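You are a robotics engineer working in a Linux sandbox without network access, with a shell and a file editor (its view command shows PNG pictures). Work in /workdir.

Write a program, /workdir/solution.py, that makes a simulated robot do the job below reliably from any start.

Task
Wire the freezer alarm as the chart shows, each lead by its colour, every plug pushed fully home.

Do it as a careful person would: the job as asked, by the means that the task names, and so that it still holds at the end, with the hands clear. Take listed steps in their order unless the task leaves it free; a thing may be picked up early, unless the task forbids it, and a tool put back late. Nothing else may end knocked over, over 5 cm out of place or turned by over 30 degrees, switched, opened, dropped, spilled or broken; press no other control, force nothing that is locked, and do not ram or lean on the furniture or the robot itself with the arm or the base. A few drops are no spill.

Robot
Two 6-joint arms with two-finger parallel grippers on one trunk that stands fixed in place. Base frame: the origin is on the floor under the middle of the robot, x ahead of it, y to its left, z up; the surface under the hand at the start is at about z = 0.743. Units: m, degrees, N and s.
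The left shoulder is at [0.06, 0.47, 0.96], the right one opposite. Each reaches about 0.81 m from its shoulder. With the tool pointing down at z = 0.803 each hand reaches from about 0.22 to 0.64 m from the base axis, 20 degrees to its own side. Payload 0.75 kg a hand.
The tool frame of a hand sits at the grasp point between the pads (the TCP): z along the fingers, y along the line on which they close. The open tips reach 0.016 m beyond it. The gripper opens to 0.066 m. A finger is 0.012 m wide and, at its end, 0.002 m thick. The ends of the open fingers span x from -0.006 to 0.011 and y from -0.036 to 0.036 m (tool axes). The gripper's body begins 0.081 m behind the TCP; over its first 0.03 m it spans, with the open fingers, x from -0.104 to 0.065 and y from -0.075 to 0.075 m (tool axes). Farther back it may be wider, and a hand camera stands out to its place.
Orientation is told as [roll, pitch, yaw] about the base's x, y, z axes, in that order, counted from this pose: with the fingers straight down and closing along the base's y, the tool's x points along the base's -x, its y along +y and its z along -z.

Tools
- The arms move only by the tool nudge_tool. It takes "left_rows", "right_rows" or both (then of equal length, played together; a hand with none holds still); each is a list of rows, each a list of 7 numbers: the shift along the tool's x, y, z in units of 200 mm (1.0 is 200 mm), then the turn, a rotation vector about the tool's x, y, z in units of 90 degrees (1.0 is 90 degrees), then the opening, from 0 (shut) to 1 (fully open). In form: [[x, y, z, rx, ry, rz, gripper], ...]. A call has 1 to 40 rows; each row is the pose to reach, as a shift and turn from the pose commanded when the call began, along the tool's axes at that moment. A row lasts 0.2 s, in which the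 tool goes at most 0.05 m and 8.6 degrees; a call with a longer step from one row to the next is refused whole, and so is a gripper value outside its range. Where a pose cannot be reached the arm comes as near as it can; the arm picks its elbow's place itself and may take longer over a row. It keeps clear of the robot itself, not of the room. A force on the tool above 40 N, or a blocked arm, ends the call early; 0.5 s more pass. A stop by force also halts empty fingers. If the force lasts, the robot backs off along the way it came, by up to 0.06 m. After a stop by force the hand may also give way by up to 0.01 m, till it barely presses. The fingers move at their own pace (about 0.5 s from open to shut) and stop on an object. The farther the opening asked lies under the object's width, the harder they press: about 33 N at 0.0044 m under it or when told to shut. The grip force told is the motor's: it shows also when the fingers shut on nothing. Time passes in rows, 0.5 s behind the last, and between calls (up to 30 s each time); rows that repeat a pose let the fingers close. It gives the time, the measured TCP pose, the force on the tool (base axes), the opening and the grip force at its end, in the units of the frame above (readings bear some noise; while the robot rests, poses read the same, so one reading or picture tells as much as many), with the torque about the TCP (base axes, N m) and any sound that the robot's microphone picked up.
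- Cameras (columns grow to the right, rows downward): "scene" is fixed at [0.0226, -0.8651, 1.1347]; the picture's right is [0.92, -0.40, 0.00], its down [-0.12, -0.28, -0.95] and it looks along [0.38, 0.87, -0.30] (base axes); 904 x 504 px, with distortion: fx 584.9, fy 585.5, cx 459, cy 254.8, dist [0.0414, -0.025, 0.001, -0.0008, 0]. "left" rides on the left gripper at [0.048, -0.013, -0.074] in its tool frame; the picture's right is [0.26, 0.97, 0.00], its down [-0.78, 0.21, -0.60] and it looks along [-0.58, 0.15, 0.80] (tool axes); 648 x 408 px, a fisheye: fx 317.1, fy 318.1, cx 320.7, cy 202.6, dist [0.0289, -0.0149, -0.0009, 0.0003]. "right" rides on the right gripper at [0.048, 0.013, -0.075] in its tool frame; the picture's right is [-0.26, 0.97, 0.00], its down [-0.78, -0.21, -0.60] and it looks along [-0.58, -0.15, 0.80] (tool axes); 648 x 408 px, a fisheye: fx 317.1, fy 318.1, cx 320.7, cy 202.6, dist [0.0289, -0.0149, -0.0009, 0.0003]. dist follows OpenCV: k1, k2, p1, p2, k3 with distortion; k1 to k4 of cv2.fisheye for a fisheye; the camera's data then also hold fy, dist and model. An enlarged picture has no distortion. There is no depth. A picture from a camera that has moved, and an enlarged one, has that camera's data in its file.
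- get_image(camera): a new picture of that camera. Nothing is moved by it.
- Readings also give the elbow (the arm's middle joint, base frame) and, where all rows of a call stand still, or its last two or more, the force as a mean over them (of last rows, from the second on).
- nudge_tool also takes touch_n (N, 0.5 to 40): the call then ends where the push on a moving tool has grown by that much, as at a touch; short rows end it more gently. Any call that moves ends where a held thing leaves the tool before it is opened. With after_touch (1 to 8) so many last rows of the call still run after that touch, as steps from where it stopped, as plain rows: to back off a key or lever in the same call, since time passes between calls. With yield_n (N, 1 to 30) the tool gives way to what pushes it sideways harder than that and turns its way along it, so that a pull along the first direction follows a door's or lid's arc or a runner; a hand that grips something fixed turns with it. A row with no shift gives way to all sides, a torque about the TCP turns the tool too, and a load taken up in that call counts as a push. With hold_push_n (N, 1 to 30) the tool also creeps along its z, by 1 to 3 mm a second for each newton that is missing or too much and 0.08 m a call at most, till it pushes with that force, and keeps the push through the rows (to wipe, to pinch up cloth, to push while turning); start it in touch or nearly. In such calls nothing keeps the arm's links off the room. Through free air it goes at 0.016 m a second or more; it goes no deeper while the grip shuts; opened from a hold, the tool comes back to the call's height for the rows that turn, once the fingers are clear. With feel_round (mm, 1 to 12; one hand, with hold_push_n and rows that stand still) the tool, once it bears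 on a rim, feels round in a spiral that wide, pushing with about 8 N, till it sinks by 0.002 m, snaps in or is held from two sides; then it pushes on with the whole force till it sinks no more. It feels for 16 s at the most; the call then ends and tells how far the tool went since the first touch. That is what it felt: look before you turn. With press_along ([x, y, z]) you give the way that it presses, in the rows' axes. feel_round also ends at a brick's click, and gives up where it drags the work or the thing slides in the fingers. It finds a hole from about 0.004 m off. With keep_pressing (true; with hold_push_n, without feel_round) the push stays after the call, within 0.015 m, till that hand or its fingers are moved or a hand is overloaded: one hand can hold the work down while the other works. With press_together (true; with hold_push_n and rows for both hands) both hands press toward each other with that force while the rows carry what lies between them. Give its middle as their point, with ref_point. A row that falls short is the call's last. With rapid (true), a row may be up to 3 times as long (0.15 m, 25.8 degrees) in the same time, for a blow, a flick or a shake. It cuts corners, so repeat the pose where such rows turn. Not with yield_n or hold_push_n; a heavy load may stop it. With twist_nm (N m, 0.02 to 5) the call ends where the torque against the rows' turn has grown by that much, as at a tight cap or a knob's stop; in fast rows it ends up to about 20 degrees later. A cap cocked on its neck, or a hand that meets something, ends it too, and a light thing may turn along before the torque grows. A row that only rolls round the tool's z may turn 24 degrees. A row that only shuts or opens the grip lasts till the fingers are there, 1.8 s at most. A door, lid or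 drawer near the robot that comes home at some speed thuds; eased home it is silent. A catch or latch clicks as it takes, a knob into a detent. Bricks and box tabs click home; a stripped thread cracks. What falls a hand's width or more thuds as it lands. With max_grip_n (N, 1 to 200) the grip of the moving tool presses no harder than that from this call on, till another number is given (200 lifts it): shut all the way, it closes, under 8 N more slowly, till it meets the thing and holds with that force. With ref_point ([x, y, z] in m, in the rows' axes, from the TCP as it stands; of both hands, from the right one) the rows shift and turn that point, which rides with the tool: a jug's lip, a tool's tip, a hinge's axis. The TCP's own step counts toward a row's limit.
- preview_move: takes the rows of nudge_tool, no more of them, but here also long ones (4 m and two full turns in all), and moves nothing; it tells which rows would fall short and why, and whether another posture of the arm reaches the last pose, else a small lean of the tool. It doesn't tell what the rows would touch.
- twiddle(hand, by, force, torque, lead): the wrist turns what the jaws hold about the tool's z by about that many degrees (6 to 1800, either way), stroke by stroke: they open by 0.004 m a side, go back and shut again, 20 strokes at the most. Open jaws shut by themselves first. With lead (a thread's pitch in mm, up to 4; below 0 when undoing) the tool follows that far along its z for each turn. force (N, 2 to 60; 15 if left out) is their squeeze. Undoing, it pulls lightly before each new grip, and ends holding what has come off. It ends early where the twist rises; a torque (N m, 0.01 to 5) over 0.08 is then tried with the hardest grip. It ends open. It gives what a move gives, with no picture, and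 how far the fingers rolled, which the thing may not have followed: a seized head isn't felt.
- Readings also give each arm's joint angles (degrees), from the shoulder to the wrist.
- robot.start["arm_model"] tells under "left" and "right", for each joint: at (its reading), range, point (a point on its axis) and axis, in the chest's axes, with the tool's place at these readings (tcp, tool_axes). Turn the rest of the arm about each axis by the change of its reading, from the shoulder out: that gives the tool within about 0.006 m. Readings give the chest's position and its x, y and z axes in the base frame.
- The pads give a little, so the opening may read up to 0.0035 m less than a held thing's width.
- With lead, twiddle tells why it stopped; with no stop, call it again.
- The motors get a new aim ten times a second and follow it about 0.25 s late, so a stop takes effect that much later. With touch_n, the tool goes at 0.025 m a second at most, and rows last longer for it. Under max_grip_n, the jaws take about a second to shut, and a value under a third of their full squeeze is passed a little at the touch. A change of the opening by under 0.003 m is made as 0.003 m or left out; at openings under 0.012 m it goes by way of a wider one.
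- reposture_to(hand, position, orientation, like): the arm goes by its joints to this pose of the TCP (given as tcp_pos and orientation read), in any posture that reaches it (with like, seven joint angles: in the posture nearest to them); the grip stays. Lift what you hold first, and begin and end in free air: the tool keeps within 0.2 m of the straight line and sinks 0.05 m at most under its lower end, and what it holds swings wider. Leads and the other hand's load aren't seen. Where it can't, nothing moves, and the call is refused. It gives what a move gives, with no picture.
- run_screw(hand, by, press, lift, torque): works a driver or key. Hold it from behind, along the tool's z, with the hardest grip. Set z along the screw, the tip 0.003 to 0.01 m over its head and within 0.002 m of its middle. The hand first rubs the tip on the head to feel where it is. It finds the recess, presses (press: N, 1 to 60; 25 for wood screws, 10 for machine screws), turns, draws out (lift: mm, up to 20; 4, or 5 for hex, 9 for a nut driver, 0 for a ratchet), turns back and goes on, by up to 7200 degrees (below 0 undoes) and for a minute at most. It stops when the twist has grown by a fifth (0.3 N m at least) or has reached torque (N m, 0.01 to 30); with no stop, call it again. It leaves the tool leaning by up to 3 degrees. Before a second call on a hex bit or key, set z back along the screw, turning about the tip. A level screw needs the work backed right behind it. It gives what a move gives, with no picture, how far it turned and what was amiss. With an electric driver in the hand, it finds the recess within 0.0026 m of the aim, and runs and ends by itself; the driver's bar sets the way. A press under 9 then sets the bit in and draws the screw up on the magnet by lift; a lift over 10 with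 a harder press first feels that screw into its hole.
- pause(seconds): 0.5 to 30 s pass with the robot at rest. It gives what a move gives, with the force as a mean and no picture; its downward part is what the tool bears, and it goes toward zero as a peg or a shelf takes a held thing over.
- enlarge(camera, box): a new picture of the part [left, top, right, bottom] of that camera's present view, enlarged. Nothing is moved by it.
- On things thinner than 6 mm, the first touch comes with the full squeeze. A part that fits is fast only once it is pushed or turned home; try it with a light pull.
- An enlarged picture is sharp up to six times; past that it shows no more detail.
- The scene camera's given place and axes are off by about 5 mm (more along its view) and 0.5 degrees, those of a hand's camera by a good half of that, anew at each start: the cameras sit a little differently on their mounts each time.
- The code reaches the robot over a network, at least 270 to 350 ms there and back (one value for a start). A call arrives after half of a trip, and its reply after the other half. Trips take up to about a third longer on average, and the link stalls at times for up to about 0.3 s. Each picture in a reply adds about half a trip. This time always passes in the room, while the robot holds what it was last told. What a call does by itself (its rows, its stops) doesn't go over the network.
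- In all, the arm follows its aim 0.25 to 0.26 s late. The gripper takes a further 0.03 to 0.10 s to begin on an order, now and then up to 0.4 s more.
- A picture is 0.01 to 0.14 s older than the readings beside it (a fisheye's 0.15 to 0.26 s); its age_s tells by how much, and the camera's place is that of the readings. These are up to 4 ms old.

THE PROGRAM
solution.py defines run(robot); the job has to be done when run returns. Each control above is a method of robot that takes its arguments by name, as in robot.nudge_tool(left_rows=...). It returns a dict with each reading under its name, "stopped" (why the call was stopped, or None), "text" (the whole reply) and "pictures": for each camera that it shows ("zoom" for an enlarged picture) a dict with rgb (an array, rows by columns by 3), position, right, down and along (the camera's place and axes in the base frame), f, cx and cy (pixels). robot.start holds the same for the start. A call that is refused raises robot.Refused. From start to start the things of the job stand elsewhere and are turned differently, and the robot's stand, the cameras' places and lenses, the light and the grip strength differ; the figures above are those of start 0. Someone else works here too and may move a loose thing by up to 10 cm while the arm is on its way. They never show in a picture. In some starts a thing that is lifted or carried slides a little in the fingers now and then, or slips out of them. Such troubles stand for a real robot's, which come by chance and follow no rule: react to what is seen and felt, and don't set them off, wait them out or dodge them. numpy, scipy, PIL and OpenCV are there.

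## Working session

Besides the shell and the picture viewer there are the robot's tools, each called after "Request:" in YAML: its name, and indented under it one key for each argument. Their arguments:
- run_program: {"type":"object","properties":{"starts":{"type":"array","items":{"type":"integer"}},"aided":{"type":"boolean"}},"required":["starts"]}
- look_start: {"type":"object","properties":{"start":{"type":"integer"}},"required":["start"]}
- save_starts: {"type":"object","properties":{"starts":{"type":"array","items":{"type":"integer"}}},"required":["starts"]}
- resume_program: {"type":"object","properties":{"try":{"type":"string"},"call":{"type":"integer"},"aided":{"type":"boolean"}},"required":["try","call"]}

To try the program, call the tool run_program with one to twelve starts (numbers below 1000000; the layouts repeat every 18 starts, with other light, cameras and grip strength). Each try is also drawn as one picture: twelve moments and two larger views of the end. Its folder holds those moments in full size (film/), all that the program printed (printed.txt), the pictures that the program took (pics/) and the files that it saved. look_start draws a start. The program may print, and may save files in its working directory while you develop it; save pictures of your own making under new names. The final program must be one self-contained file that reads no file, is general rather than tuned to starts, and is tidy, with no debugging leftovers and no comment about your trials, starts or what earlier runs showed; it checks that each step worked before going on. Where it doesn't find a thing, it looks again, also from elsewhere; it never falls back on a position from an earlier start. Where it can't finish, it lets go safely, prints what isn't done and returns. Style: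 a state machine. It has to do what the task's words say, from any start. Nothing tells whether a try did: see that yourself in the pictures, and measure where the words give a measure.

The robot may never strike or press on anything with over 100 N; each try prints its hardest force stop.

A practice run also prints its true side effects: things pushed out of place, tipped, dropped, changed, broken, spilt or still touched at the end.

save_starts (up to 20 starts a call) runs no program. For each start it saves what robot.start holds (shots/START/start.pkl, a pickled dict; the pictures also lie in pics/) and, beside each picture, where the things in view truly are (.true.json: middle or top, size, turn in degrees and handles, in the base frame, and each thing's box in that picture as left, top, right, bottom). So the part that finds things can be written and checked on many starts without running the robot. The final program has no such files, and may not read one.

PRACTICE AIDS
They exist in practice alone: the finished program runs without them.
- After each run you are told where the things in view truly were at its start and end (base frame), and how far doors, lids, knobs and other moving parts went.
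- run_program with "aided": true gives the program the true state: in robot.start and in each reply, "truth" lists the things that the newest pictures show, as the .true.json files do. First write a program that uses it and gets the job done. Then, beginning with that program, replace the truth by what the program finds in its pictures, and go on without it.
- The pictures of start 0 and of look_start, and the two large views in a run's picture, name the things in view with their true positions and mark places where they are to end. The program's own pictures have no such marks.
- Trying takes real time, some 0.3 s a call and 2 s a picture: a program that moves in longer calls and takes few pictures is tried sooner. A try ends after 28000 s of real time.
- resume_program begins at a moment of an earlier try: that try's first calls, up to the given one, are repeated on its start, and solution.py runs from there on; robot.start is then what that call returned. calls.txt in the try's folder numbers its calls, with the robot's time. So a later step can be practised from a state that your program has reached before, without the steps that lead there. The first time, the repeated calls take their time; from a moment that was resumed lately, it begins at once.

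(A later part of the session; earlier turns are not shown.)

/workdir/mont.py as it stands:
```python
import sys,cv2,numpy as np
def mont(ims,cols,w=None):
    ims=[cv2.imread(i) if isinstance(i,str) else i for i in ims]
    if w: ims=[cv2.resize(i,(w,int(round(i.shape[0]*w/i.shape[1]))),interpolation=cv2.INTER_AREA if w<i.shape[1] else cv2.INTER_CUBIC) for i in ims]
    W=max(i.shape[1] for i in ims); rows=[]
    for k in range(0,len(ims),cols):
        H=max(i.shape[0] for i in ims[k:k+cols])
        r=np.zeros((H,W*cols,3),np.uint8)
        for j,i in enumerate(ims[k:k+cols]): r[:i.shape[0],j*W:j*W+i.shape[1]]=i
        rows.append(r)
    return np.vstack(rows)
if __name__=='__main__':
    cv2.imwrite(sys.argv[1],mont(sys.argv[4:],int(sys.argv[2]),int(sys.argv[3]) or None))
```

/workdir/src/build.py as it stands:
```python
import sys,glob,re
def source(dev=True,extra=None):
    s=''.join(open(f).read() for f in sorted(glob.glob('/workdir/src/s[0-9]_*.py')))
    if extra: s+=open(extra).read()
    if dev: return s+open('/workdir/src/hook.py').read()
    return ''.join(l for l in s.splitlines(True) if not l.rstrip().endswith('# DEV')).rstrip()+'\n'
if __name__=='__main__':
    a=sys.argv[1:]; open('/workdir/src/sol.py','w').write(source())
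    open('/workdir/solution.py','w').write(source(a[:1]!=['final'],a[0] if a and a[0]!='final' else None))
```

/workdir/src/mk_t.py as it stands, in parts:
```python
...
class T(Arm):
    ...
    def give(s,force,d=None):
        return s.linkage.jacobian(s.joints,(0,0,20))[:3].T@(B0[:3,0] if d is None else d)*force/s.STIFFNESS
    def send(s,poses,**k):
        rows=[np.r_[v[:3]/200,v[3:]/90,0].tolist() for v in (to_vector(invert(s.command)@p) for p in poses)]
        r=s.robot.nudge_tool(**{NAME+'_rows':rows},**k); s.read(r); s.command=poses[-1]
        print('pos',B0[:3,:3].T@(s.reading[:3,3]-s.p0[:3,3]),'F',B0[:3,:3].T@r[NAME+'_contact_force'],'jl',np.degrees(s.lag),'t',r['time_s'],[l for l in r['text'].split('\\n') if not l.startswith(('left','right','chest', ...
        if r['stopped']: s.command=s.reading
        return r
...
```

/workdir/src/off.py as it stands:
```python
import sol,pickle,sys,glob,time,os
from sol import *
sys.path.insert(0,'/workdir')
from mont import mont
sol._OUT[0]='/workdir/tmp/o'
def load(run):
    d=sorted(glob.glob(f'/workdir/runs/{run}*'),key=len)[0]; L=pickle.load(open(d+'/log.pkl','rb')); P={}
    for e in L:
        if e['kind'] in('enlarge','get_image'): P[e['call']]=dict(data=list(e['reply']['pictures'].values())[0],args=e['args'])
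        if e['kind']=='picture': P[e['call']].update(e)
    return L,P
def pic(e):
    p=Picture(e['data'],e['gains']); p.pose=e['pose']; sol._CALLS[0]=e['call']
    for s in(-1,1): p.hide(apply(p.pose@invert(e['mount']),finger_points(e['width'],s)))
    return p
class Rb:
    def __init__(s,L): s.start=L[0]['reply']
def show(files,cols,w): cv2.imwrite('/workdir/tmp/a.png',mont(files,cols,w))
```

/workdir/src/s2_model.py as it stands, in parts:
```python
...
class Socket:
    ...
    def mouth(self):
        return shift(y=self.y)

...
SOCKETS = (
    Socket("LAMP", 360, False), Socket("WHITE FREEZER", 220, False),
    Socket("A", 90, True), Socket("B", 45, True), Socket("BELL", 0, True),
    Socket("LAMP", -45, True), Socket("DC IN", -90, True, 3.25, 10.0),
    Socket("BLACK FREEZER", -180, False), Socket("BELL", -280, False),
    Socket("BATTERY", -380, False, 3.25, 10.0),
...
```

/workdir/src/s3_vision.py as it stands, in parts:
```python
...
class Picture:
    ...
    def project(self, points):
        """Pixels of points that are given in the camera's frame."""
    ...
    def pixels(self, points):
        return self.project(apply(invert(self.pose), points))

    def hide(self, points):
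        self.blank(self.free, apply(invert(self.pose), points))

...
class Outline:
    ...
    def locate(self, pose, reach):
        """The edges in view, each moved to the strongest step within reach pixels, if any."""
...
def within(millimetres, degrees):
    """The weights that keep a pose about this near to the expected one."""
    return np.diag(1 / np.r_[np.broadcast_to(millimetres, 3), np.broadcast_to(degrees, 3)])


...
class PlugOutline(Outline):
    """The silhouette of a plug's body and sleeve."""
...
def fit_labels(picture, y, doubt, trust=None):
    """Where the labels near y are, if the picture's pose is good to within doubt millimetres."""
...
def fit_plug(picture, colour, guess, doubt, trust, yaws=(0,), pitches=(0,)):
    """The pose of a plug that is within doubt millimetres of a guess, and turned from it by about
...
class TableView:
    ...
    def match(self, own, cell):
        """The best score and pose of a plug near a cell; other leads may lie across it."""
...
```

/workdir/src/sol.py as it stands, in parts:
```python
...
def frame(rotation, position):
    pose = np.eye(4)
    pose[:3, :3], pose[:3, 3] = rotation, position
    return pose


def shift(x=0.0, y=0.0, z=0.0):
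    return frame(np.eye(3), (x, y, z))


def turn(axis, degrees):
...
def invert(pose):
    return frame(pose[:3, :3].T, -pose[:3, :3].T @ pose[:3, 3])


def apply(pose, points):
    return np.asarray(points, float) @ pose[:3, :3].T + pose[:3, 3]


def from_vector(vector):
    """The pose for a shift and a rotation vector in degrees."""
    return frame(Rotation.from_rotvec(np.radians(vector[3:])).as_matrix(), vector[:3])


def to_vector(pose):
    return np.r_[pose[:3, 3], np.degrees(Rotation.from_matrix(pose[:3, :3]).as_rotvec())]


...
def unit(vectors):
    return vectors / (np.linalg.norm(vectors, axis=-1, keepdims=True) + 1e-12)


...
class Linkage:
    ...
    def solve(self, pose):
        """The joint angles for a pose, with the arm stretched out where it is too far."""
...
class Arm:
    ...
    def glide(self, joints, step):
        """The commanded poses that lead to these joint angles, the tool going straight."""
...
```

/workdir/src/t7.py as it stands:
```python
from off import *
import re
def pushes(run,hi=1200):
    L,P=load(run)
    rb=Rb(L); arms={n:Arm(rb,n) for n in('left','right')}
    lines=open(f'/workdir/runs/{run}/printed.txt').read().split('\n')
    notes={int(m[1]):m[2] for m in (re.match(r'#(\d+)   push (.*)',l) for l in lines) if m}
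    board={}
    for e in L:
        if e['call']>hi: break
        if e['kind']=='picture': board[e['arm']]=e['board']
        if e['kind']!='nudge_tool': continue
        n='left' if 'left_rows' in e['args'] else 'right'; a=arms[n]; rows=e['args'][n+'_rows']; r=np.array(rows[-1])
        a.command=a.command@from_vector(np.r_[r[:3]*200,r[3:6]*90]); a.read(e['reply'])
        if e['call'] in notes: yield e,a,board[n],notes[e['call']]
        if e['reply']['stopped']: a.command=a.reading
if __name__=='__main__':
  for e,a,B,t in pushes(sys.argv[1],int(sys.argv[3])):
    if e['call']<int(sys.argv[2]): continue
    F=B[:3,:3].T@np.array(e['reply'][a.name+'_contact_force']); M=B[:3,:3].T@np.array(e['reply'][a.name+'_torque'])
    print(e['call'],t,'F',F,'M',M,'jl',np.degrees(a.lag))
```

Request:
resume_program:
  try: "016_start0"
  call: 310
  aided: true

```text
start 0: the program ran to its end; ended at 458 s after 8 calls; force stops 0; side effects: fa purple lead a is still touched; picture: runs/021_start0/film.png
truly, at the start (base frame, m): green lead middle [0.351, -0.156, 0.746]; green plug middle [0.368, 0.098, 0.749], turned -4.0 degrees; green plug middle [0.334, -0.409, 0.749], turned 176.0 degrees; yellow lead middle [0.437, 0.157, 0.746]; yellow plug middle [0.468, 0.369, 0.749], turned -8.0 degrees; yellow plug middle [0.406, -0.055, 0.749], turned 172.0 degrees; purple lead middle [0.46, -0.188, 0.746]; purple plug middle [0.478, 0.065, 0.749], turned -4.0 degrees; purple plug middle [0.444, -0.441, 0.749], turned 176.0 degrees; orange lead middle [0.351, 0.079, 0.746]; orange plug middle [0.426, 0.373, 0.749], turned -14.0 degrees; orange plug middle [0.276, -0.216, 0.749], turned 166.0 degrees; red lead middle [0.463, -0.021, 0.746]; red plug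 middle [0.522, 0.224, 0.749], turned -14.0 degrees; red plug middle [0.403, -0.266, 0.749], turned 166.0 degrees
truly, at the end (base frame, m): green lead middle [0.349, -0.156, 0.746]; green plug middle [0.368, 0.098, 0.749], turned -4.0 degrees; green plug middle [0.334, -0.409, 0.749], turned 176.0 degrees; yellow lead middle [0.436, 0.156, 0.746]; yellow plug middle [0.468, 0.368, 0.749], turned -8.0 degrees; yellow plug middle [0.407, -0.056, 0.749], turned 175.0 degrees; purple lead middle [0.402, -0.175, 0.758]; purple plug middle [0.528, -0.018, 0.787], turned 83.0 degrees; purple plug middle [0.418, -0.414, 0.749], turned 11.0 degrees; orange lead middle [0.351, 0.079, 0.746]; orange plug middle [0.426, 0.373, 0.749], turned -14.0 degrees; orange plug middle [0.276, -0.216, 0.749], turned 166.0 degrees; red lead middle [0.394, -0.227, 0.762]; red plug middle [0.512, -0.107, 0.788], turned -95.0 degrees; red plug middle [0.482, -0.395, 0.788], turned -97.0 degrees; wiring chart middle [0.819, -0.045, 0.924], turned -98.0 degrees
roll 4 pos [ 5.8 -0.5 -1.5] F [-11.17   4.88   2.1 ] jl [-6.12 -1.49  1.   -1.81 -1.08  1.43] t 449.2 ['heard: snap'] 
     plug [ 5.91  0.09 -1.03  3.49 -0.31  0.3 ]
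roll 0 pos [ 5.54 -0.03 -1.1 ] F [-22.91  -8.73  -2.1 ] jl [-6.42 -0.63 -0.72 -2.16  0.02  0.99] t 450.4 [] 
     plug [ 5.53 -0.08 -1.05  0.1   0.17  0.19]
roll -4 pos [ 5.51  1.07 -1.  ] F [-21.73  -8.49  -2.3 ] jl [-6.34 -0.6  -0.85 -2.35  0.39  0.86] t 451.5 [] 
     plug [ 5.43  0.17 -1.39 -3.51  0.24  0.04]
roll 0 pos [ 6.13  0.95 -2.4 ] F [-17.45   0.19   5.9 ] jl [-6.62 -1.37  0.63 -1.4  -1.31  0.92] t 452.5 [] 
     plug [ 6.15  0.22 -2.53 -0.89 -0.1   0.39]
roll 8 pos [10.06 -0.69 -3.5 ] F [-12.35   3.83   2.9 ] jl [-6.39 -1.58  0.94 -1.02 -1.18  0.56] t 453.7 [] 
     plug [10.22  0.14 -2.68  7.28 -0.36  0.31]
roll 0 pos [ 9.51  0.45 -2.2 ] F [-20.17  -3.97  -3.1 ] jl [-6.46 -0.79 -0.62 -2.22  0.11  0.87] t 455.0 [] 
     plug [ 9.48  0.14 -2.26  0.21  0.22  0.11]
roll -8 pos [ 9.03  2.81 -2.8 ] F [-22.56  -7.48  -4.3 ] jl [-6.41 -1.15  0.01 -2.63 -0.28  0.71] t 456.2 [] 
     plug [ 8.84  0.24 -3.72 -7.62  0.5  -0.38]
roll 0 pos [10.21  1.35 -3.8 ] F [-12.14   6.18   2.6 ] jl [-6.61 -1.63  0.83 -1.26 -1.12  0.84] t 457.4 [] 
     plug [10.26  0.3  -3.92 -0.82 -0.19  0.48]
real 16 cpu 0
```

```bash
cd /workdir/src && cat > e1.py <<'E'
def run(robot):
    a=T(robot)
    lag=a.lag-a.give(20)
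    ax=unit(np.array([-.895,0,.445])); H=frame(np.column_stack([ax,(0,1,0),np.cross(ax,(0,1,0))]),(-13.7,0.1,20.1))
    R0=a.reading.copy()
    a.send(a.glide(a.joints+lag+a.give(4),12))
    for i,f in enumerate((4,4,6,6,8,8,10,10,12,12,14,14,16,16,18,18)):
        print('f',f,end=' ')
        adv=(invert(R0@H)@a.reading@H)[0,3]
        r=a.send(a.glide(a.linkage.solve(R0@H@shift(adv)@turn('x',2*(-1)**i)@invert(H))+lag+a.give(f),12))
        if r.get('heard'): break
E
sed -i "s/,'jl',np.degrees(s.lag),'t',r\['time_s'\]/,'jl %.1f'%np.degrees(s.lag[0])/" mk_t.py; python3 mk_t.py 016_start0 310 e1.py
```

```text
(no output)
```

Request:
resume_program:
  try: "016_start0"
  call: 310
  aided: true

```text
start 0: the program ran to its end; ended at 467 s after 17 calls; force stops 0; side effects: fa purple lead a is still touched; picture: runs/022_start0/film.png
truly, at the start (base frame, m): green lead middle [0.351, -0.156, 0.746]; green plug middle [0.368, 0.098, 0.749], turned -4.0 degrees; green plug middle [0.334, -0.409, 0.749], turned 176.0 degrees; yellow lead middle [0.437, 0.157, 0.746]; yellow plug middle [0.468, 0.369, 0.749], turned -8.0 degrees; yellow plug middle [0.406, -0.055, 0.749], turned 172.0 degrees; purple lead middle [0.46, -0.188, 0.746]; purple plug middle [0.478, 0.065, 0.749], turned -4.0 degrees; purple plug middle [0.444, -0.441, 0.749], turned 176.0 degrees; orange lead middle [0.351, 0.079, 0.746]; orange plug middle [0.426, 0.373, 0.749], turned -14.0 degrees; orange plug middle [0.276, -0.216, 0.749], turned 166.0 degrees; red lead middle [0.463, -0.021, 0.746]; red plug middle [0.522, 0.224, 0.749], turned -14.0 degrees; red plug middle [0.403, -0.266, 0.749], turned 166.0 degrees
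truly, at the end (base frame, m): green lead middle [0.349, -0.156, 0.746]; green plug middle [0.368, 0.098, 0.749], turned -4.0 degrees; green plug middle [0.334, -0.409, 0.749], turned 176.0 degrees; yellow lead middle [0.436, 0.156, 0.746]; yellow plug middle [0.468, 0.368, 0.749], turned -8.0 degrees; yellow plug middle [0.407, -0.056, 0.749], turned 175.0 degrees; purple lead middle [0.401, -0.175, 0.759]; purple plug middle [0.526, -0.018, 0.788], turned 83.0 degrees; purple plug middle [0.419, -0.414, 0.749], turned 11.0 degrees; orange lead middle [0.351, 0.079, 0.746]; orange plug middle [0.426, 0.373, 0.749], turned -14.0 degrees; orange plug middle [0.276, -0.216, 0.749], turned 166.0 degrees; red lead middle [0.394, -0.227, 0.762]; red plug middle [0.512, -0.107, 0.788], turned -96.0 degrees; red plug middle [0.482, -0.395, 0.788], turned -97.0 degrees; wiring chart middle [0.819, -0.045, 0.924], turned -98.0 degrees
pos [-0.35  0.36  0.  ] F [-9.22 -9.48 -0.8 ] jl -1.3 [] 
f 4 pos [ 0.44  1.36 -2.2 ] F [-3.65  1.06  4.7 ] jl -1.3 [] 
f 4 pos [-0.01  1.71 -1.9 ] F [-9.11 -7.05 -1.2 ] jl -1.2 [] 
f 6 pos [ 0.52  1.47 -2.8 ] F [-5.05  2.61  5.3 ] jl -2.2 [] 
f 6 pos [ 0.12  1.53 -2.5 ] F [-9.31 -6.27 -3.3 ] jl -2.0 [] 
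f 8 pos [ 0.87  1.11 -3.  ] F [-6.69  2.    6.5 ] jl -2.9 [] 
f 8 pos [ 0.36  1.15 -2.5 ] F [-10.87  -5.86  -3.5 ] jl -2.7 [] 
f 10 pos [ 1.08  1.04 -3.  ] F [-6.53  3.13  3.4 ] jl -3.5 [] 
f 10 pos [ 0.56  1.18 -2.1 ] F [-12.79  -4.98  -3.8 ] jl -3.4 [] 
f 12 pos [ 1.47  1.19 -3.1 ] F [-11.41   1.03   4.3 ] jl -4.3 [] 
f 12 pos [ 1.18  1.05 -2.3 ] F [-15.53  -6.52  -2.9 ] jl -4.1 [] 
f 14 pos [ 1.68  1.11 -3.2 ] F [-11.34   1.34   4.9 ] jl -5.1 [] 
f 14 pos [ 1.58  1.1  -2.1 ] F [-15.68  -5.23  -3.8 ] jl -4.8 [] 
f 16 pos [ 2.61  0.92 -3.  ] F [-12.72   1.88   3.9 ] jl -5.6 [] 
f 16 pos [ 2.51  0.91 -2.2 ] F [-17.94  -6.52  -4.2 ] jl -5.5 [] 
f 18 pos [ 3.61  0.94 -2.8 ] F [-15.83   1.8    5.7 ] jl -6.4 [] 
f 18 pos [ 5.06  0.62 -1.7 ] F [-21.06  -6.59  -4.6 ] jl -6.1 [] 
real 32 cpu 0
```

```bash
cd /workdir/src && cat > t9.py <<'E'
from off import *
import re
sol.note=lambda *a:None
W={'A':'green','BLACK':'green','B':'yellow','WHITE':'yellow','BELL':'purple','LAMP':'orange','DC':'red','BATTERY':'red'}
for run in('016_start0','016_start17'):
    L,P=load(run); done=Counter()
    for l in open(f'/workdir/runs/{run}/printed.txt'):
        m=re.match(r'#(\d+) SEATED (.*) (\[.*)',l)
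        if not m: continue
        s=[s for s in SOCKETS if str(s)==m[2]][0]; col=W[s.name.split()[0]]; done[s]+=1
        if done[s]>2: continue
        p=pic(P[int(m[1])]); bare=p.free.copy()
        p.hide(apply(s.mouth,np.vstack(PlugOutline.SOLIDS[:2])))
        f=fit_labels(p,s.y,8); p.pose=f.origin@invert(f.pose); p.free=bare
        pose=fit_plug(p,col,s.mouth,8,within((8,.3,.3),(.1,2,2)))
        o=PlugOutline(p,col); pts,tg,nr,c=o.locate(invert(p.pose)@pose,2.5)
        body=pts[:,0]>-28.01; body&=np.hypot(pts[:,1],pts[:,2])>4.5
        def res(v):
            T=invert(p.pose)@s.mouth@shift(v[0]+5)@turn('y',v[1])@turn('z',v[2])@shift(-5)
            q=apply(T,pts)
            return ((p.project(q)-tg)*nr).sum(1)-np.where(body,v[3],v[4])*p.focal[0]/q[:,2]
        r=least_squares(res,np.zeros(5),loss='cauchy',f_scale=.5)
        ray=unit(s.mouth[:3,3]-p.pose[:3,3])
        print(run[4:],m[1],P[int(m[1])]['arm'],col,s.name,'free',to_vector(invert(s.mouth)@pose)[[0,1,2,4,5]],'x,p,yaw,dR,dr',r.x,'rms %.2f'%np.median(abs(r.fun)),'px/mm %.1f'%(p.focal[0]/np.linalg.norm(s.mouth[:3,3]-p.pose[:3,3])),ray)
E
python3 t9.py
```

```text
start0 96 right red BATTERY free [-1.06  0.01  1.01  3.29 -0.49] x,p,yaw,dR,dr [0.23 1.77 0.41 0.18 0.02] rms 0.44 px/mm 5.7 [ 0.79 -0.15 -0.59]
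start0 476 left yellow B free [ 2.6   0.16 -0.51 -1.58  0.89] x,p,yaw,dR,dr [ 1.48 -0.47  0.41 -0.14 -0.07] rms 0.42 px/mm 5.3 [ 0.82 -0.01 -0.58]
start0 532 left yellow WHITE FREEZER free [ 2.28  0.54 -0.31 -2.28 -0.  ] x,p,yaw,dR,dr [ 0.69  0.04 -0.55 -0.18 -0.19] rms 0.55 px/mm 5.6 [ 0.82  0.1  -0.57]
start0 791 left green A free [ 2.05  0.49 -0.38 -1.77  0.37] x,p,yaw,dR,dr [ 0.25  1.62  0.08 -0.19 -0.24] rms 0.39 px/mm 5.6 [ 0.76  0.12 -0.64]
start0 875 right green BLACK FREEZER free [-0.56  0.03  0.86  2.42 -0.04] x,p,yaw,dR,dr [ 0.46  1.85  0.14  0.12 -0.01] rms 0.14 px/mm 5.5 [ 0.82 -0.07 -0.57]
start17 98 right purple BELL free [-0.65  0.09  0.83  3.24 -0.75] x,p,yaw,dR,dr [ 0.27  1.77  0.25  0.14 -0.04] rms 0.39 px/mm 5.9 [ 0.78 -0.23 -0.58]
start17 195 left purple BELL free [ 1.31  0.18 -0.24 -0.87  0.42] x,p,yaw,dR,dr [ 0.72  0.08  0.06 -0.13 -0.  ] rms 0.26 px/mm 5.3 [ 0.78 -0.01 -0.62]
start17 249 left yellow WHITE FREEZER free [0.8  0.21 0.18 1.23 0.4 ] x,p,yaw,dR,dr [ 0.72  1.24 -0.07 -0.07  0.05] rms 0.36 px/mm 5.5 [ 0.82  0.09 -0.57]
start17 417 left orange LAMP free [-1.31 -0.15  0.82  1.66  0.16] x,p,yaw,dR,dr [-0.29  1.16 -0.24  0.11  0.05] rms 0.26 px/mm 5.8 [ 0.8   0.19 -0.56]
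start17 441 left orange LAMP free [-1.26 -0.2   0.86  1.9   0.61] x,p,yaw,dR,dr [-0.21  1.45  0.22  0.11  0.06] rms 0.29 px/mm 5.9 [ 0.81  0.2  -0.55]
start17 1081 right red DC IN free [ 1.51 -0.01 -0.52 -0.19  0.48] x,p,yaw,dR,dr [ 0.5   0.98 -0.04 -0.14 -0.04] rms 0.28 px/mm 5.5 [ 0.77 -0.14 -0.63]
start17 1443 right green BLACK FREEZER free [-1.9  -0.04  0.65  3.23 -0.31] x,p,yaw,dR,dr [-1.44  2.64  0.09  0.09 -0.09] rms 0.36 px/mm 5.6 [ 0.77 -0.12 -0.63]
start17 1462 right green BLACK FREEZER free [-1.78  0.14  0.75  1.97 -0.77] x,p,yaw,dR,dr [-0.86  1.07 -0.52  0.12 -0.07] rms 0.24 px/mm 5.7 [ 0.82 -0.12 -0.56]
```

```bash
cd /workdir/src && cat > t10.py <<'E'
from off import *
sol.note=lambda *a:None
ims=[]
for run,c,col,y in(('016_start0',476,'yellow',45),('016_start0',532,'yellow',220),('016_start17',417,'orange',360),('016_start17',98,'purple',-280)):
    L,P=load(run); p=pic(P[c])
    px=p.pixels(apply(shift(0,y),np.vstack(PlugOutline.SOLIDS[:2]))); m=px.mean(0).astype(int)
    im=cv2.getRectSubPix(p.rgb,(130,200),(int(m[0]),int(m[1])))
    im=cv2.resize(im,None,fx=3.6,fy=3.6,interpolation=cv2.INTER_CUBIC)
    ims.append(np.clip(im/np.percentile(im,99.5)*255,0,255).astype(np.uint8)[...,::-1])
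cv2.imwrite('/workdir/tmp/a.png',np.hstack(ims))
E
python3 t10.py
```

```text
(no output)
```

View /workdir/tmp/a.png

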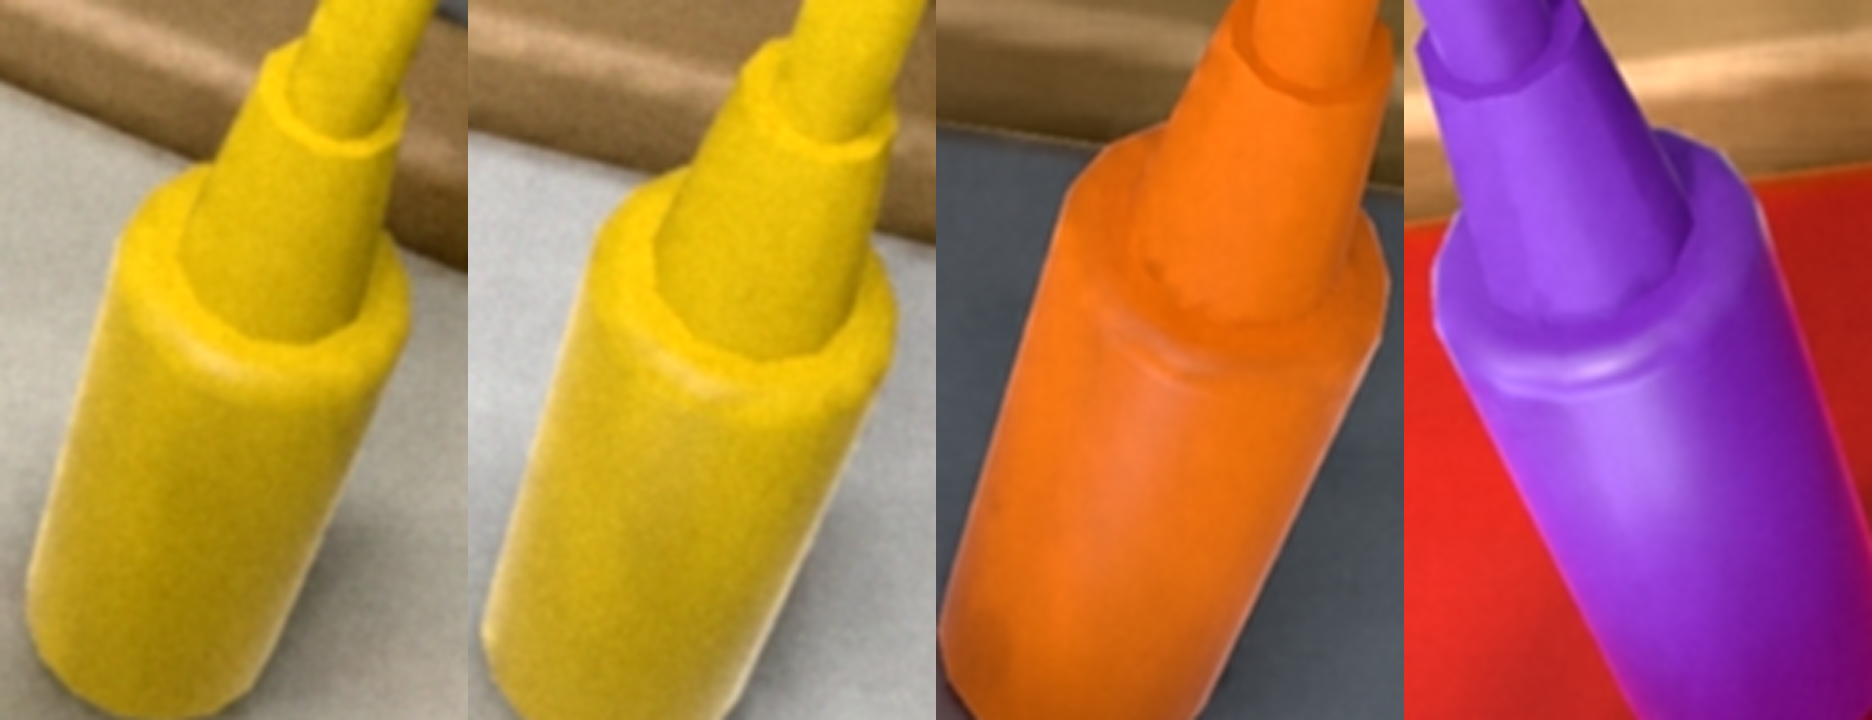

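```bash
cd /workdir/src && cat > t9.py <<'E'
from off import *
import re
sol.note=lambda *a:None
W={'A':'green','BLACK':'green','B':'yellow','WHITE':'yellow','BELL':'purple','LAMP':'orange','DC':'red','BATTERY':'red'}
for run in('016_start0','016_start17'):
    L,P=load(run); done=Counter()
    for l in open(f'/workdir/runs/{run}/printed.txt'):
        m=re.match(r'#(\d+) SEATED (.*) (\[.*)',l)
        if not m: continue
        s=[s for s in SOCKETS if str(s)==m[2]][0]; col=W[s.name.split()[0]]; done[s]+=1
        if done[s]>4: continue
        p=pic(P[int(m[1])]); bare=p.free.copy()
        p.hide(apply(s.mouth,np.vstack(PlugOutline.SOLIDS[:2])))
        f=fit_labels(p,s.y,8); p.pose=f.origin@invert(f.pose); p.free=bare
        out=[to_vector(invert(s.mouth)@fit_plug(p,col,s.mouth,8,within((8,.1,.01),(.1,a,1))))[[0,1,2,4,5]] for a in(.02,1)]
        print(run[4:],m[1],col,s.name,*out)
E
python3 t9.py; python3 ../summ.py 016_start17 1000 1500 | cut -c1-600
```

```text
start0 96 red BATTERY [ 0.85 -0.1   0.    0.    0.64] [ 0.46 -0.08  0.    1.45  0.29]
start0 476 yellow B [ 1.55  0.08 -0.   -0.    0.65] [ 1.84  0.09 -0.   -0.77  0.68]
start0 532 yellow WHITE FREEZER [ 1.13  0.24 -0.   -0.   -0.01] [ 1.44  0.24 -0.   -0.84 -0.19]
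start0 791 green A [ 1.28  0.13 -0.   -0.    0.13] [ 1.76  0.15 -0.   -1.62 -0.16]
start0 875 green BLACK FREEZER [ 1.13 -0.06  0.    0.    0.32] [ 0.91 -0.05  0.    0.75  0.24]
start17 98 purple BELL [ 1.01 -0.14  0.    0.    0.78] [ 0.62 -0.1   0.    1.65  0.14]
start17 195 purple BELL [ 0.81  0.16 -0.   -0.    0.31] [ 1.02  0.16 -0.   -0.65  0.33]
start17 249 yellow WHITE FREEZER [1.35 0.15 0.   0.   0.02] [1.21 0.16 0.   0.46 0.11]
start17 417 orange LAMP [ 0.06  0.04  0.    0.   -0.57] [-0.14  0.04  0.    0.59 -0.36]
start17 441 orange LAMP [ 0.26  0.02  0.    0.   -0.21] [-0.02  0.01  0.    0.81  0.05]
start17 466 orange LAMP [ 0.64  0.09  0.    0.   -0.65] [ 0.3   0.07  0.    1.02 -0.35]
start17 492 orange LAMP [ 0.69  0.18  0.    0.   -1.21] [ 0.35  0.18  0.    1.16 -0.83]
start17 1081 red DC IN [ 1.09  0.09 -0.   -0.    0.36] [ 1.28  0.08 -0.   -0.63  0.5 ]
start17 1443 green BLACK FREEZER [-0.6  -0.08  0.    0.    0.41] [-0.89 -0.08  0.    1.31  0.15]
start17 1462 green BLACK FREEZER [-0.31  0.01  0.    0.   -0.42] [-0.45  0.02  0.    1.04 -0.62]
start17 1488 green BLACK FREEZER [ 0.97 -0.01  0.    0.   -0.44] [ 0.8  -0.    0.    0.98 -0.68]
== /workdir/runs/016_start17
#1008 red [-202 39] 92 -> alarm's DC IN right tilt 30 roll 8 along -17 cost 33 | held [-20.2 0.4 1.4] t27.2 w 11.7 !!grasp: the red plug sits badly in the fingers !!#1020TIGHT PATH 3.8
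#1032 red [-201 36] 92 -> alarm's DC IN right tilt 30 roll 8 along -20 cost 25 | held [-19.3 0.0 -1.4] t25.7 w 11.5 | in[2.7 0.7 -1.5] snap@11.7 30.0 [24.3 -1.6 3.1] F 34.4 S#1081(1.5,-0.5,p-0.1)
#1090 red [-74 -429] -44 -> BATTERY box right tilt 30 roll 0 along -13 cost 11 | held [-10.5 0.1 -3.0] t30.6 w 11.3 | in[-0.9 0.2 -0.1] 6.0 [-1.0 0.2 -0.3] F 14.8 | in[-1.6 0.2 -0.7] 6.0 [-0.7 0.0 0.0] F 13.9 | in[-0.7 1.1 0.5] 6.0 [0.3 0.6 1.4] F 10.7 | in[-2.0 1.1 -1.0] 6.0 [-2.2 1.3 -0.7] F 14.1 | in[-1.2 1.2 -0.9] 6.0 [1.1 0.3 1.1] F 10.6 | in[-1.2 -0.7 -1.6] 6.0 [-1.3 -0.6 -1.0] F 16.4 | in[-1.5 -1.3 -0.3] 6.0 [-0.2 -0.3 0.7] F 10.9 | in[-1.0 -1.2 -6.7] 6.0 [-0.8 -1.4 -6.4] F 11.6 !!back_off: the pin does not find the BATTERY box
#1241 yellow [-147 44] -52 -> alarm's B left tilt 24 roll 0 along -13 cost 7 !!grasp: the yellow plug is not where it was expected
#1254 orange [-232 -153] -132 -> alarm's LAMP right tilt 18 roll -24 along -14 cost 30 | held [-15.3 0.1 -0.1] t17.0 w 11.3 !!align: the plug has slid in the fingers
#1292 orange [-106 -53] -4 -> alarm's LAMP right tilt 30 roll 0 along -13 cost 4 | held [-12.4 0.1 -3.4] t27.9 w 11.3 !!push: the right arm was stopped: stopped in row 1 (right hand): the arm was blocked; the commanded pose i | in[0.9 0.6 -0.4] snap@12.7 26.0 [13.5 -1.5 0.4] F 27.1 !!lay_down: the right arm was stopped: stopped in row 3 (right hand): the force on the tool passed its limi
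#1344 green [-217 112] 92 -> alarm's A left tilt 30 roll 8 along -14 cost 18 | held [-14.3 -0.2 -0.8] t29.1 w 11.5 !!push: the left arm was stopped: stopped in row 1 (left hand): the arm was blocked; the commanded pose is  | in[4.1 -0.5 -0.4] 24.0 [10.1 -1.1 1.3] F 29.5 !!lay_down: the left arm was stopped: stopped in row 4 (left hand): the force on the tool passed its limit 
#1395 green [-223 -324] -92 -> BLACK FREEZER box right tilt 24 roll 0 along -13 cost 7 | held [-11.1 0.2 -3.3] t25.3 w 11.5 | in[1.1 1.2 -1.1] 32.0 [12.9 -1.8 0.1] F 35.9 S#1443(-1.9,0.6,p3.2) REGRIP | in[12.1 -0.0 0.3] snap@12.0 18.0 [12.0 -1.0 0.8] F 21.3 S#1462(-1.7,0.7,p1.9) REGRIP | in[12.2 -0.1 0.3] 32.0 [13.6 -1.7 0.7] F 33.4 S#1488(-0.4,0.7,p1.6)
#1497 red [-150 -354] -44 -> BATTERY box right tilt -12 roll 30 along -13 cost 39 SPOT [-137 -357] -30 | held [-11.3 0.2 0.5] t-13.2 w 11.5
```

```bash
cd /workdir/src && cat > t8.py <<'E'
from off import *
for run,cs in(('016_start0',(298,)),('016_start17',(417,441,466,492,640,1443,1462,1488))):
  L,P=load(run)
  for e in L:
    if e['call'] in cs and 'reply' in e:
        print(e['call'],[t for t in e['reply'].get('truth',[]) if 'plug' in str(t)][:2])
E
python3 t8.py | cut -c1-400
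```

```text
298 [{'name': 'green plug', 'centre': [0.368, 0.098, 0.749], 'size': [0.013, 0.013, 0.052], 'yaw': -4.0, 'tilt': 90, 'foot_top_z': [0.743, 0.756]}, {'name': 'green plug', 'centre': [0.334, -0.409, 0.749], 'size': [0.013, 0.013, 0.052], 'yaw': 176.0, 'tilt': 90, 'foot_top_z': [0.743, 0.756]}]
417 [{'name': 'green plug', 'centre': [0.264, 0.093, 0.751], 'size': [0.013, 0.013, 0.052], 'yaw': 5.0, 'tilt': 90, 'foot_top_z': [0.743, 0.758]}, {'name': 'green plug', 'centre': [0.304, -0.413, 0.751], 'size': [0.013, 0.013, 0.052], 'yaw': -175.0, 'tilt': 90, 'foot_top_z': [0.743, 0.758]}]
441 [{'name': 'green plug', 'centre': [0.264, 0.093, 0.751], 'size': [0.013, 0.013, 0.052], 'yaw': 5.0, 'tilt': 90, 'foot_top_z': [0.743, 0.758]}, {'name': 'green plug', 'centre': [0.304, -0.413, 0.751], 'size': [0.013, 0.013, 0.052], 'yaw': -175.0, 'tilt': 90, 'foot_top_z': [0.743, 0.758]}]
466 [{'name': 'green plug', 'centre': [0.264, 0.093, 0.751], 'size': [0.013, 0.013, 0.052], 'yaw': 5.0, 'tilt': 90, 'foot_top_z': [0.743, 0.758]}, {'name': 'green plug', 'centre': [0.304, -0.413, 0.751], 'size': [0.013, 0.013, 0.052], 'yaw': -175.0, 'tilt': 90, 'foot_top_z': [0.743, 0.758]}]
492 [{'name': 'green plug', 'centre': [0.264, 0.093, 0.751], 'size': [0.013, 0.013, 0.052], 'yaw': 5.0, 'tilt': 90, 'foot_top_z': [0.743, 0.758]}, {'name': 'green plug', 'centre': [0.304, -0.413, 0.751], 'size': [0.013, 0.013, 0.052], 'yaw': -175.0, 'tilt': 90, 'foot_top_z': [0.743, 0.758]}]
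640 [{'name': 'green plug', 'centre': [0.264, 0.093, 0.751], 'size': [0.013, 0.013, 0.052], 'yaw': 5.0, 'tilt': 90, 'foot_top_z': [0.743, 0.758]}, {'name': 'green plug', 'centre': [0.304, -0.413, 0.751], 'size': [0.013, 0.013, 0.052], 'yaw': -175.0, 'tilt': 90, 'foot_top_z': [0.743, 0.758]}]
1443 [{'name': 'green plug', 'centre': [0.458, 0.087, 0.789], 'size': [0.013, 0.013, 0.052], 'yaw': -82.0, 'tilt': 91, 'foot_top_z': [0.78, 0.798]}, {'name': 'green plug', 'centre': [0.488, -0.18, 0.79], 'size': [0.013, 0.013, 0.052], 'yaw': -85.0, 'tilt': 89, 'foot_top_z': [0.78, 0.799]}]
1462 [{'name': 'green plug', 'centre': [0.458, 0.087, 0.789], 'size': [0.013, 0.013, 0.052], 'yaw': -82.0, 'tilt': 91, 'foot_top_z': [0.78, 0.798]}, {'name': 'green plug', 'centre': [0.488, -0.18, 0.79], 'size': [0.013, 0.013, 0.052], 'yaw': -86.0, 'tilt': 89, 'foot_top_z': [0.78, 0.799]}]
1488 [{'name': 'green plug', 'centre': [0.458, 0.087, 0.789], 'size': [0.013, 0.013, 0.052], 'yaw': -82.0, 'tilt': 91, 'foot_top_z': [0.78, 0.798]}, {'name': 'green plug', 'centre': [0.49, -0.18, 0.789], 'size': [0.013, 0.013, 0.052], 'yaw': -85.0, 'tilt': 90, 'foot_top_z': [0.78, 0.798]}]
```

```bash
cd /workdir/src && cat > e1.py <<'E'
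def run(robot):
    a=T(robot)
    lag=a.lag-a.give(20)
    ax=unit(np.array([-.895,0,.445])); H=frame(np.column_stack([ax,(0,1,0),np.cross(ax,(0,1,0))]),(-13.7,0.1,20.1))@shift(6)
    R0=a.reading.copy()
    a.send(a.glide(a.joints+lag+a.give(8),12))
    robot.enlarge(camera='right',box=[259, 51, 465, 314])
    for i,f in enumerate((8,10,12,14,16,17,18,18,18,18)):
        print('f',f,end=' ')
        adv=(invert(R0@H)@a.reading@H)[0,3]
        r=a.send([a.linkage.pose(a.linkage.solve(R0@H@shift(adv)@from_vector(np.r_[0,0,0,w])@invert(H))+lag+a.give(f)) for w in WIG])
    a.send(a.glide(a.joints+lag,12))
    robot.enlarge(camera='right',box=[259, 51, 465, 314])
E
cp e1.py e2.py; echo "WIG=[(0,0,2*s) for s in (1,1,0,-1,-1,0)]" >> e2.py;  python3 mk_t.py 016_start0 310 e2.py
```

```text
(no output)
```

Request:
resume_program:
  try: "016_start0"
  call: 310
  aided: true

```text
start 0: the program ran to its end; ended at 474 s after 14 calls; force stops 0; side effects: fa purple lead a is still touched; picture: runs/023_start0/film.png
truly, at the start (base frame, m): green lead middle [0.351, -0.156, 0.746]; green plug middle [0.368, 0.098, 0.749], turned -4.0 degrees; green plug middle [0.334, -0.409, 0.749], turned 176.0 degrees; yellow lead middle [0.437, 0.157, 0.746]; yellow plug middle [0.468, 0.369, 0.749], turned -8.0 degrees; yellow plug middle [0.406, -0.055, 0.749], turned 172.0 degrees; purple lead middle [0.46, -0.188, 0.746]; purple plug middle [0.478, 0.065, 0.749], turned -4.0 degrees; purple plug middle [0.444, -0.441, 0.749], turned 176.0 degrees; orange lead middle [0.351, 0.079, 0.746]; orange plug middle [0.426, 0.373, 0.749], turned -14.0 degrees; orange plug middle [0.276, -0.216, 0.749], turned 166.0 degrees; red lead middle [0.463, -0.021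, 0.746]; red plug middle [0.522, 0.224, 0.749], turned -14.0 degrees; red plug middle [0.403, -0.266, 0.749], turned 166.0 degrees
truly, at the end (base frame, m): green lead middle [0.349, -0.156, 0.746]; green plug middle [0.368, 0.098, 0.749], turned -4.0 degrees; green plug middle [0.334, -0.409, 0.749], turned 176.0 degrees; yellow lead middle [0.436, 0.156, 0.746]; yellow plug middle [0.468, 0.368, 0.749], turned -8.0 degrees; yellow plug middle [0.407, -0.056, 0.749], turned 175.0 degrees; purple lead middle [0.403, -0.175, 0.758]; purple plug middle [0.528, -0.018, 0.788], turned 83.0 degrees; purple plug middle [0.419, -0.414, 0.749], turned 11.0 degrees; orange lead middle [0.351, 0.079, 0.746]; orange plug middle [0.426, 0.373, 0.749], turned -14.0 degrees; orange plug middle [0.276, -0.216, 0.749], turned 166.0 degrees; red lead middle [0.394, -0.227, 0.762]; red plug middle [0.512, -0.107, 0.788], turned -96.0 degrees; red plug middle [0.482, -0.395, 0.788], turned -97.0 degrees; wiring chart middle [0.819, -0.045, 0.924], turned -98.0 degrees
pos [-0.15  0.38  0.  ] F [-14.83 -10.57   2.  ] jl -2.8 [] 
f 8 pos [ 0.55  1.28 -0.4 ] F [-8.87  0.03  3.6 ] jl -2.8 [] 
f 10 pos [ 1.21  1.66 -2.8 ] F [-7.39  3.63  5.  ] jl -3.6 [] 
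f 12 pos [ 1.7   1.72 -2.6 ] F [-9.47  3.28  3.4 ] jl -4.2 [] 
f 14 pos [ 2.5   1.82 -2.6 ] F [-10.54   3.05   5.4 ] jl -4.9 [] 
f 16 pos [ 2.83  1.55 -2.3 ] F [-11.34   2.95   1.2 ] jl -5.7 [] 
f 17 pos [ 4.63  0.87 -1.5 ] F [-12.26   3.04   0.  ] jl -5.9 [] 
f 18 pos [ 7.58  0.62 -1.9 ] F [-12.03   5.28   3.5 ] jl -6.2 ['heard: snap'] 
f 18 pos [ 7.79  0.55 -1.4 ] F [-16.15  -0.56  -1.5 ] jl -6.4 [] 
f 18 pos [ 8.25  0.9  -2.2 ] F [-15.25   0.36   6.4 ] jl -6.4 [] 
f 18 pos [ 8.47  0.73 -2.  ] F [-17.52  -1.73   4.8 ] jl -6.3 [] 
pos [ 7.92  1.17 -2.2 ] F [-6.01 -6.07  2.8 ] jl 0.0 [] 
real 47 cpu 0
```

```bash
cd /workdir/src && cat > t11.py <<'E'
from off import *
import re
sol.note=lambda *a:None; sol.draw=lambda *a:None
for run in('016_start0','016_start17'):
    L,P=load(run); st=None; n=0; done=Counter()
    for l in open(f'/workdir/runs/{run}/printed.txt'):
        m=re.match(r'#(\d+) STATE (\w+)',l)
        if m: st=m[2]; n=0
        m=re.match(r'#(\d+) labels (\S+) support (\S+) moved (.*)',l)
        if m and st=='carry':
            n+=1
            if n==1: first=m[4]; sup=m[3]
            if n==2:
                y=int(m[2]); done[y]+=1
                if done[y]>1: continue
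                p=pic(P[int(m[1])]); p.hide(apply(shift(-35,y+2,6),np.vstack(PlugOutline.SOLIDS)*(1,1.3,1.3)))
                try: f=fit_labels(p,y,5,within(10,.15))
                except Setback as e: print(e); continue
                ray=unit(np.array([0,y,15])-p.pose[:3,3]); d=to_vector(invert(f.origin)@p.pose@f.pose)
                C=np.linalg.inv(f.weights.T@f.weights)[:3,:3]-.16*np.eye(3)
                print(run[4:],m[1],y,'model err',first,' near depth %.2f +- %.2f'%(d[:3]@ray,np.sqrt(ray@C@ray)),'sup %.2f'%f.support)
E
python3 t11.py
```

```text
start0 70 -380 model err [-0.06  0.29  0.57 -0.21 -0.4  -0.09]  near depth 2.48 +- 0.46 sup 1.00
start0 156 -90 model err [ 0.27  0.06  0.23  0.02 -0.18 -0.01]  near depth 0.03 +- 0.50 sup 0.97
start0 289 0 model err [ 0.21  0.    0.26 -0.03 -0.06  0.02]  near depth 0.06 +- 0.22 sup 0.96
start0 450 45 model err [-0.39  0.81  0.49  0.06  0.   -0.08]  near depth 0.28 +- 0.24 sup 0.98
start0 502 220 model err [ 0.25 -0.58  0.44  0.37 -0.3   0.07]  near depth 0.75 +- 0.44 sup 0.98
the labels are not where they were expected
start0 672 -45 model err [ 0.08  0.15 -0.26 -0.11  0.04 -0.07]  near depth 0.60 +- 0.50 sup 0.97
start0 763 90 model err [-0.21  0.61 -0.05 -0.09  0.13 -0.01]  near depth 0.05 +- 0.28 sup 0.99
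start0 846 -180 model err [ 0.13 -0.05 -0.08  0.04 -0.16 -0.01]  near depth 0.60 +- 0.39 sup 0.99
start17 70 -280 model err [ 0.44  0.29  0.33 -0.08 -0.34  0.02]  near depth 1.29 +- 0.49 sup 1.00
start17 124 0 model err [-0.11  0.35  0.18  0.   -0.12  0.02]  near depth 0.29 +- 0.31 sup 0.98
start17 221 220 model err [ 0.17 -0.46 -0.13  0.18 -0.37 -0.02]  near depth 0.79 +- 0.43 sup 0.99
start17 275 45 model err [ 0.02  0.36  0.12 -0.05 -0.08 -0.01]  near depth 0.01 +- 0.27 sup 0.93
start17 363 360 model err [ 1.98  0.22 -0.85  0.67 -0.21  0.12]  near depth -1.12 +- 0.46 sup 0.94
start17 670 -380 model err [ 0.41 -0.17  0.02  0.03 -0.52  0.02]  near depth 2.09 +- 0.78 sup 1.00
start17 1049 -90 model err [-0.48 -0.01 -0.01  0.   -0.17  0.04]  near depth 1.55 +- 1.35 sup 0.97
start17 1273 -45 model err [ 0.12  0.19 -0.6  -0.11  0.26 -0.18]  near depth -0.54 +- 0.97 sup 1.00
start17 1361 90 model err [ 0.1   0.32  0.17 -0.01  0.05 -0.04]  near depth 0.65 +- 0.30 sup 0.92
start17 1412 -180 model err [ 0.51 -0.27 -0.03  0.05 -0.39  0.03]  near depth -0.15 +- 0.49 sup 0.99
```

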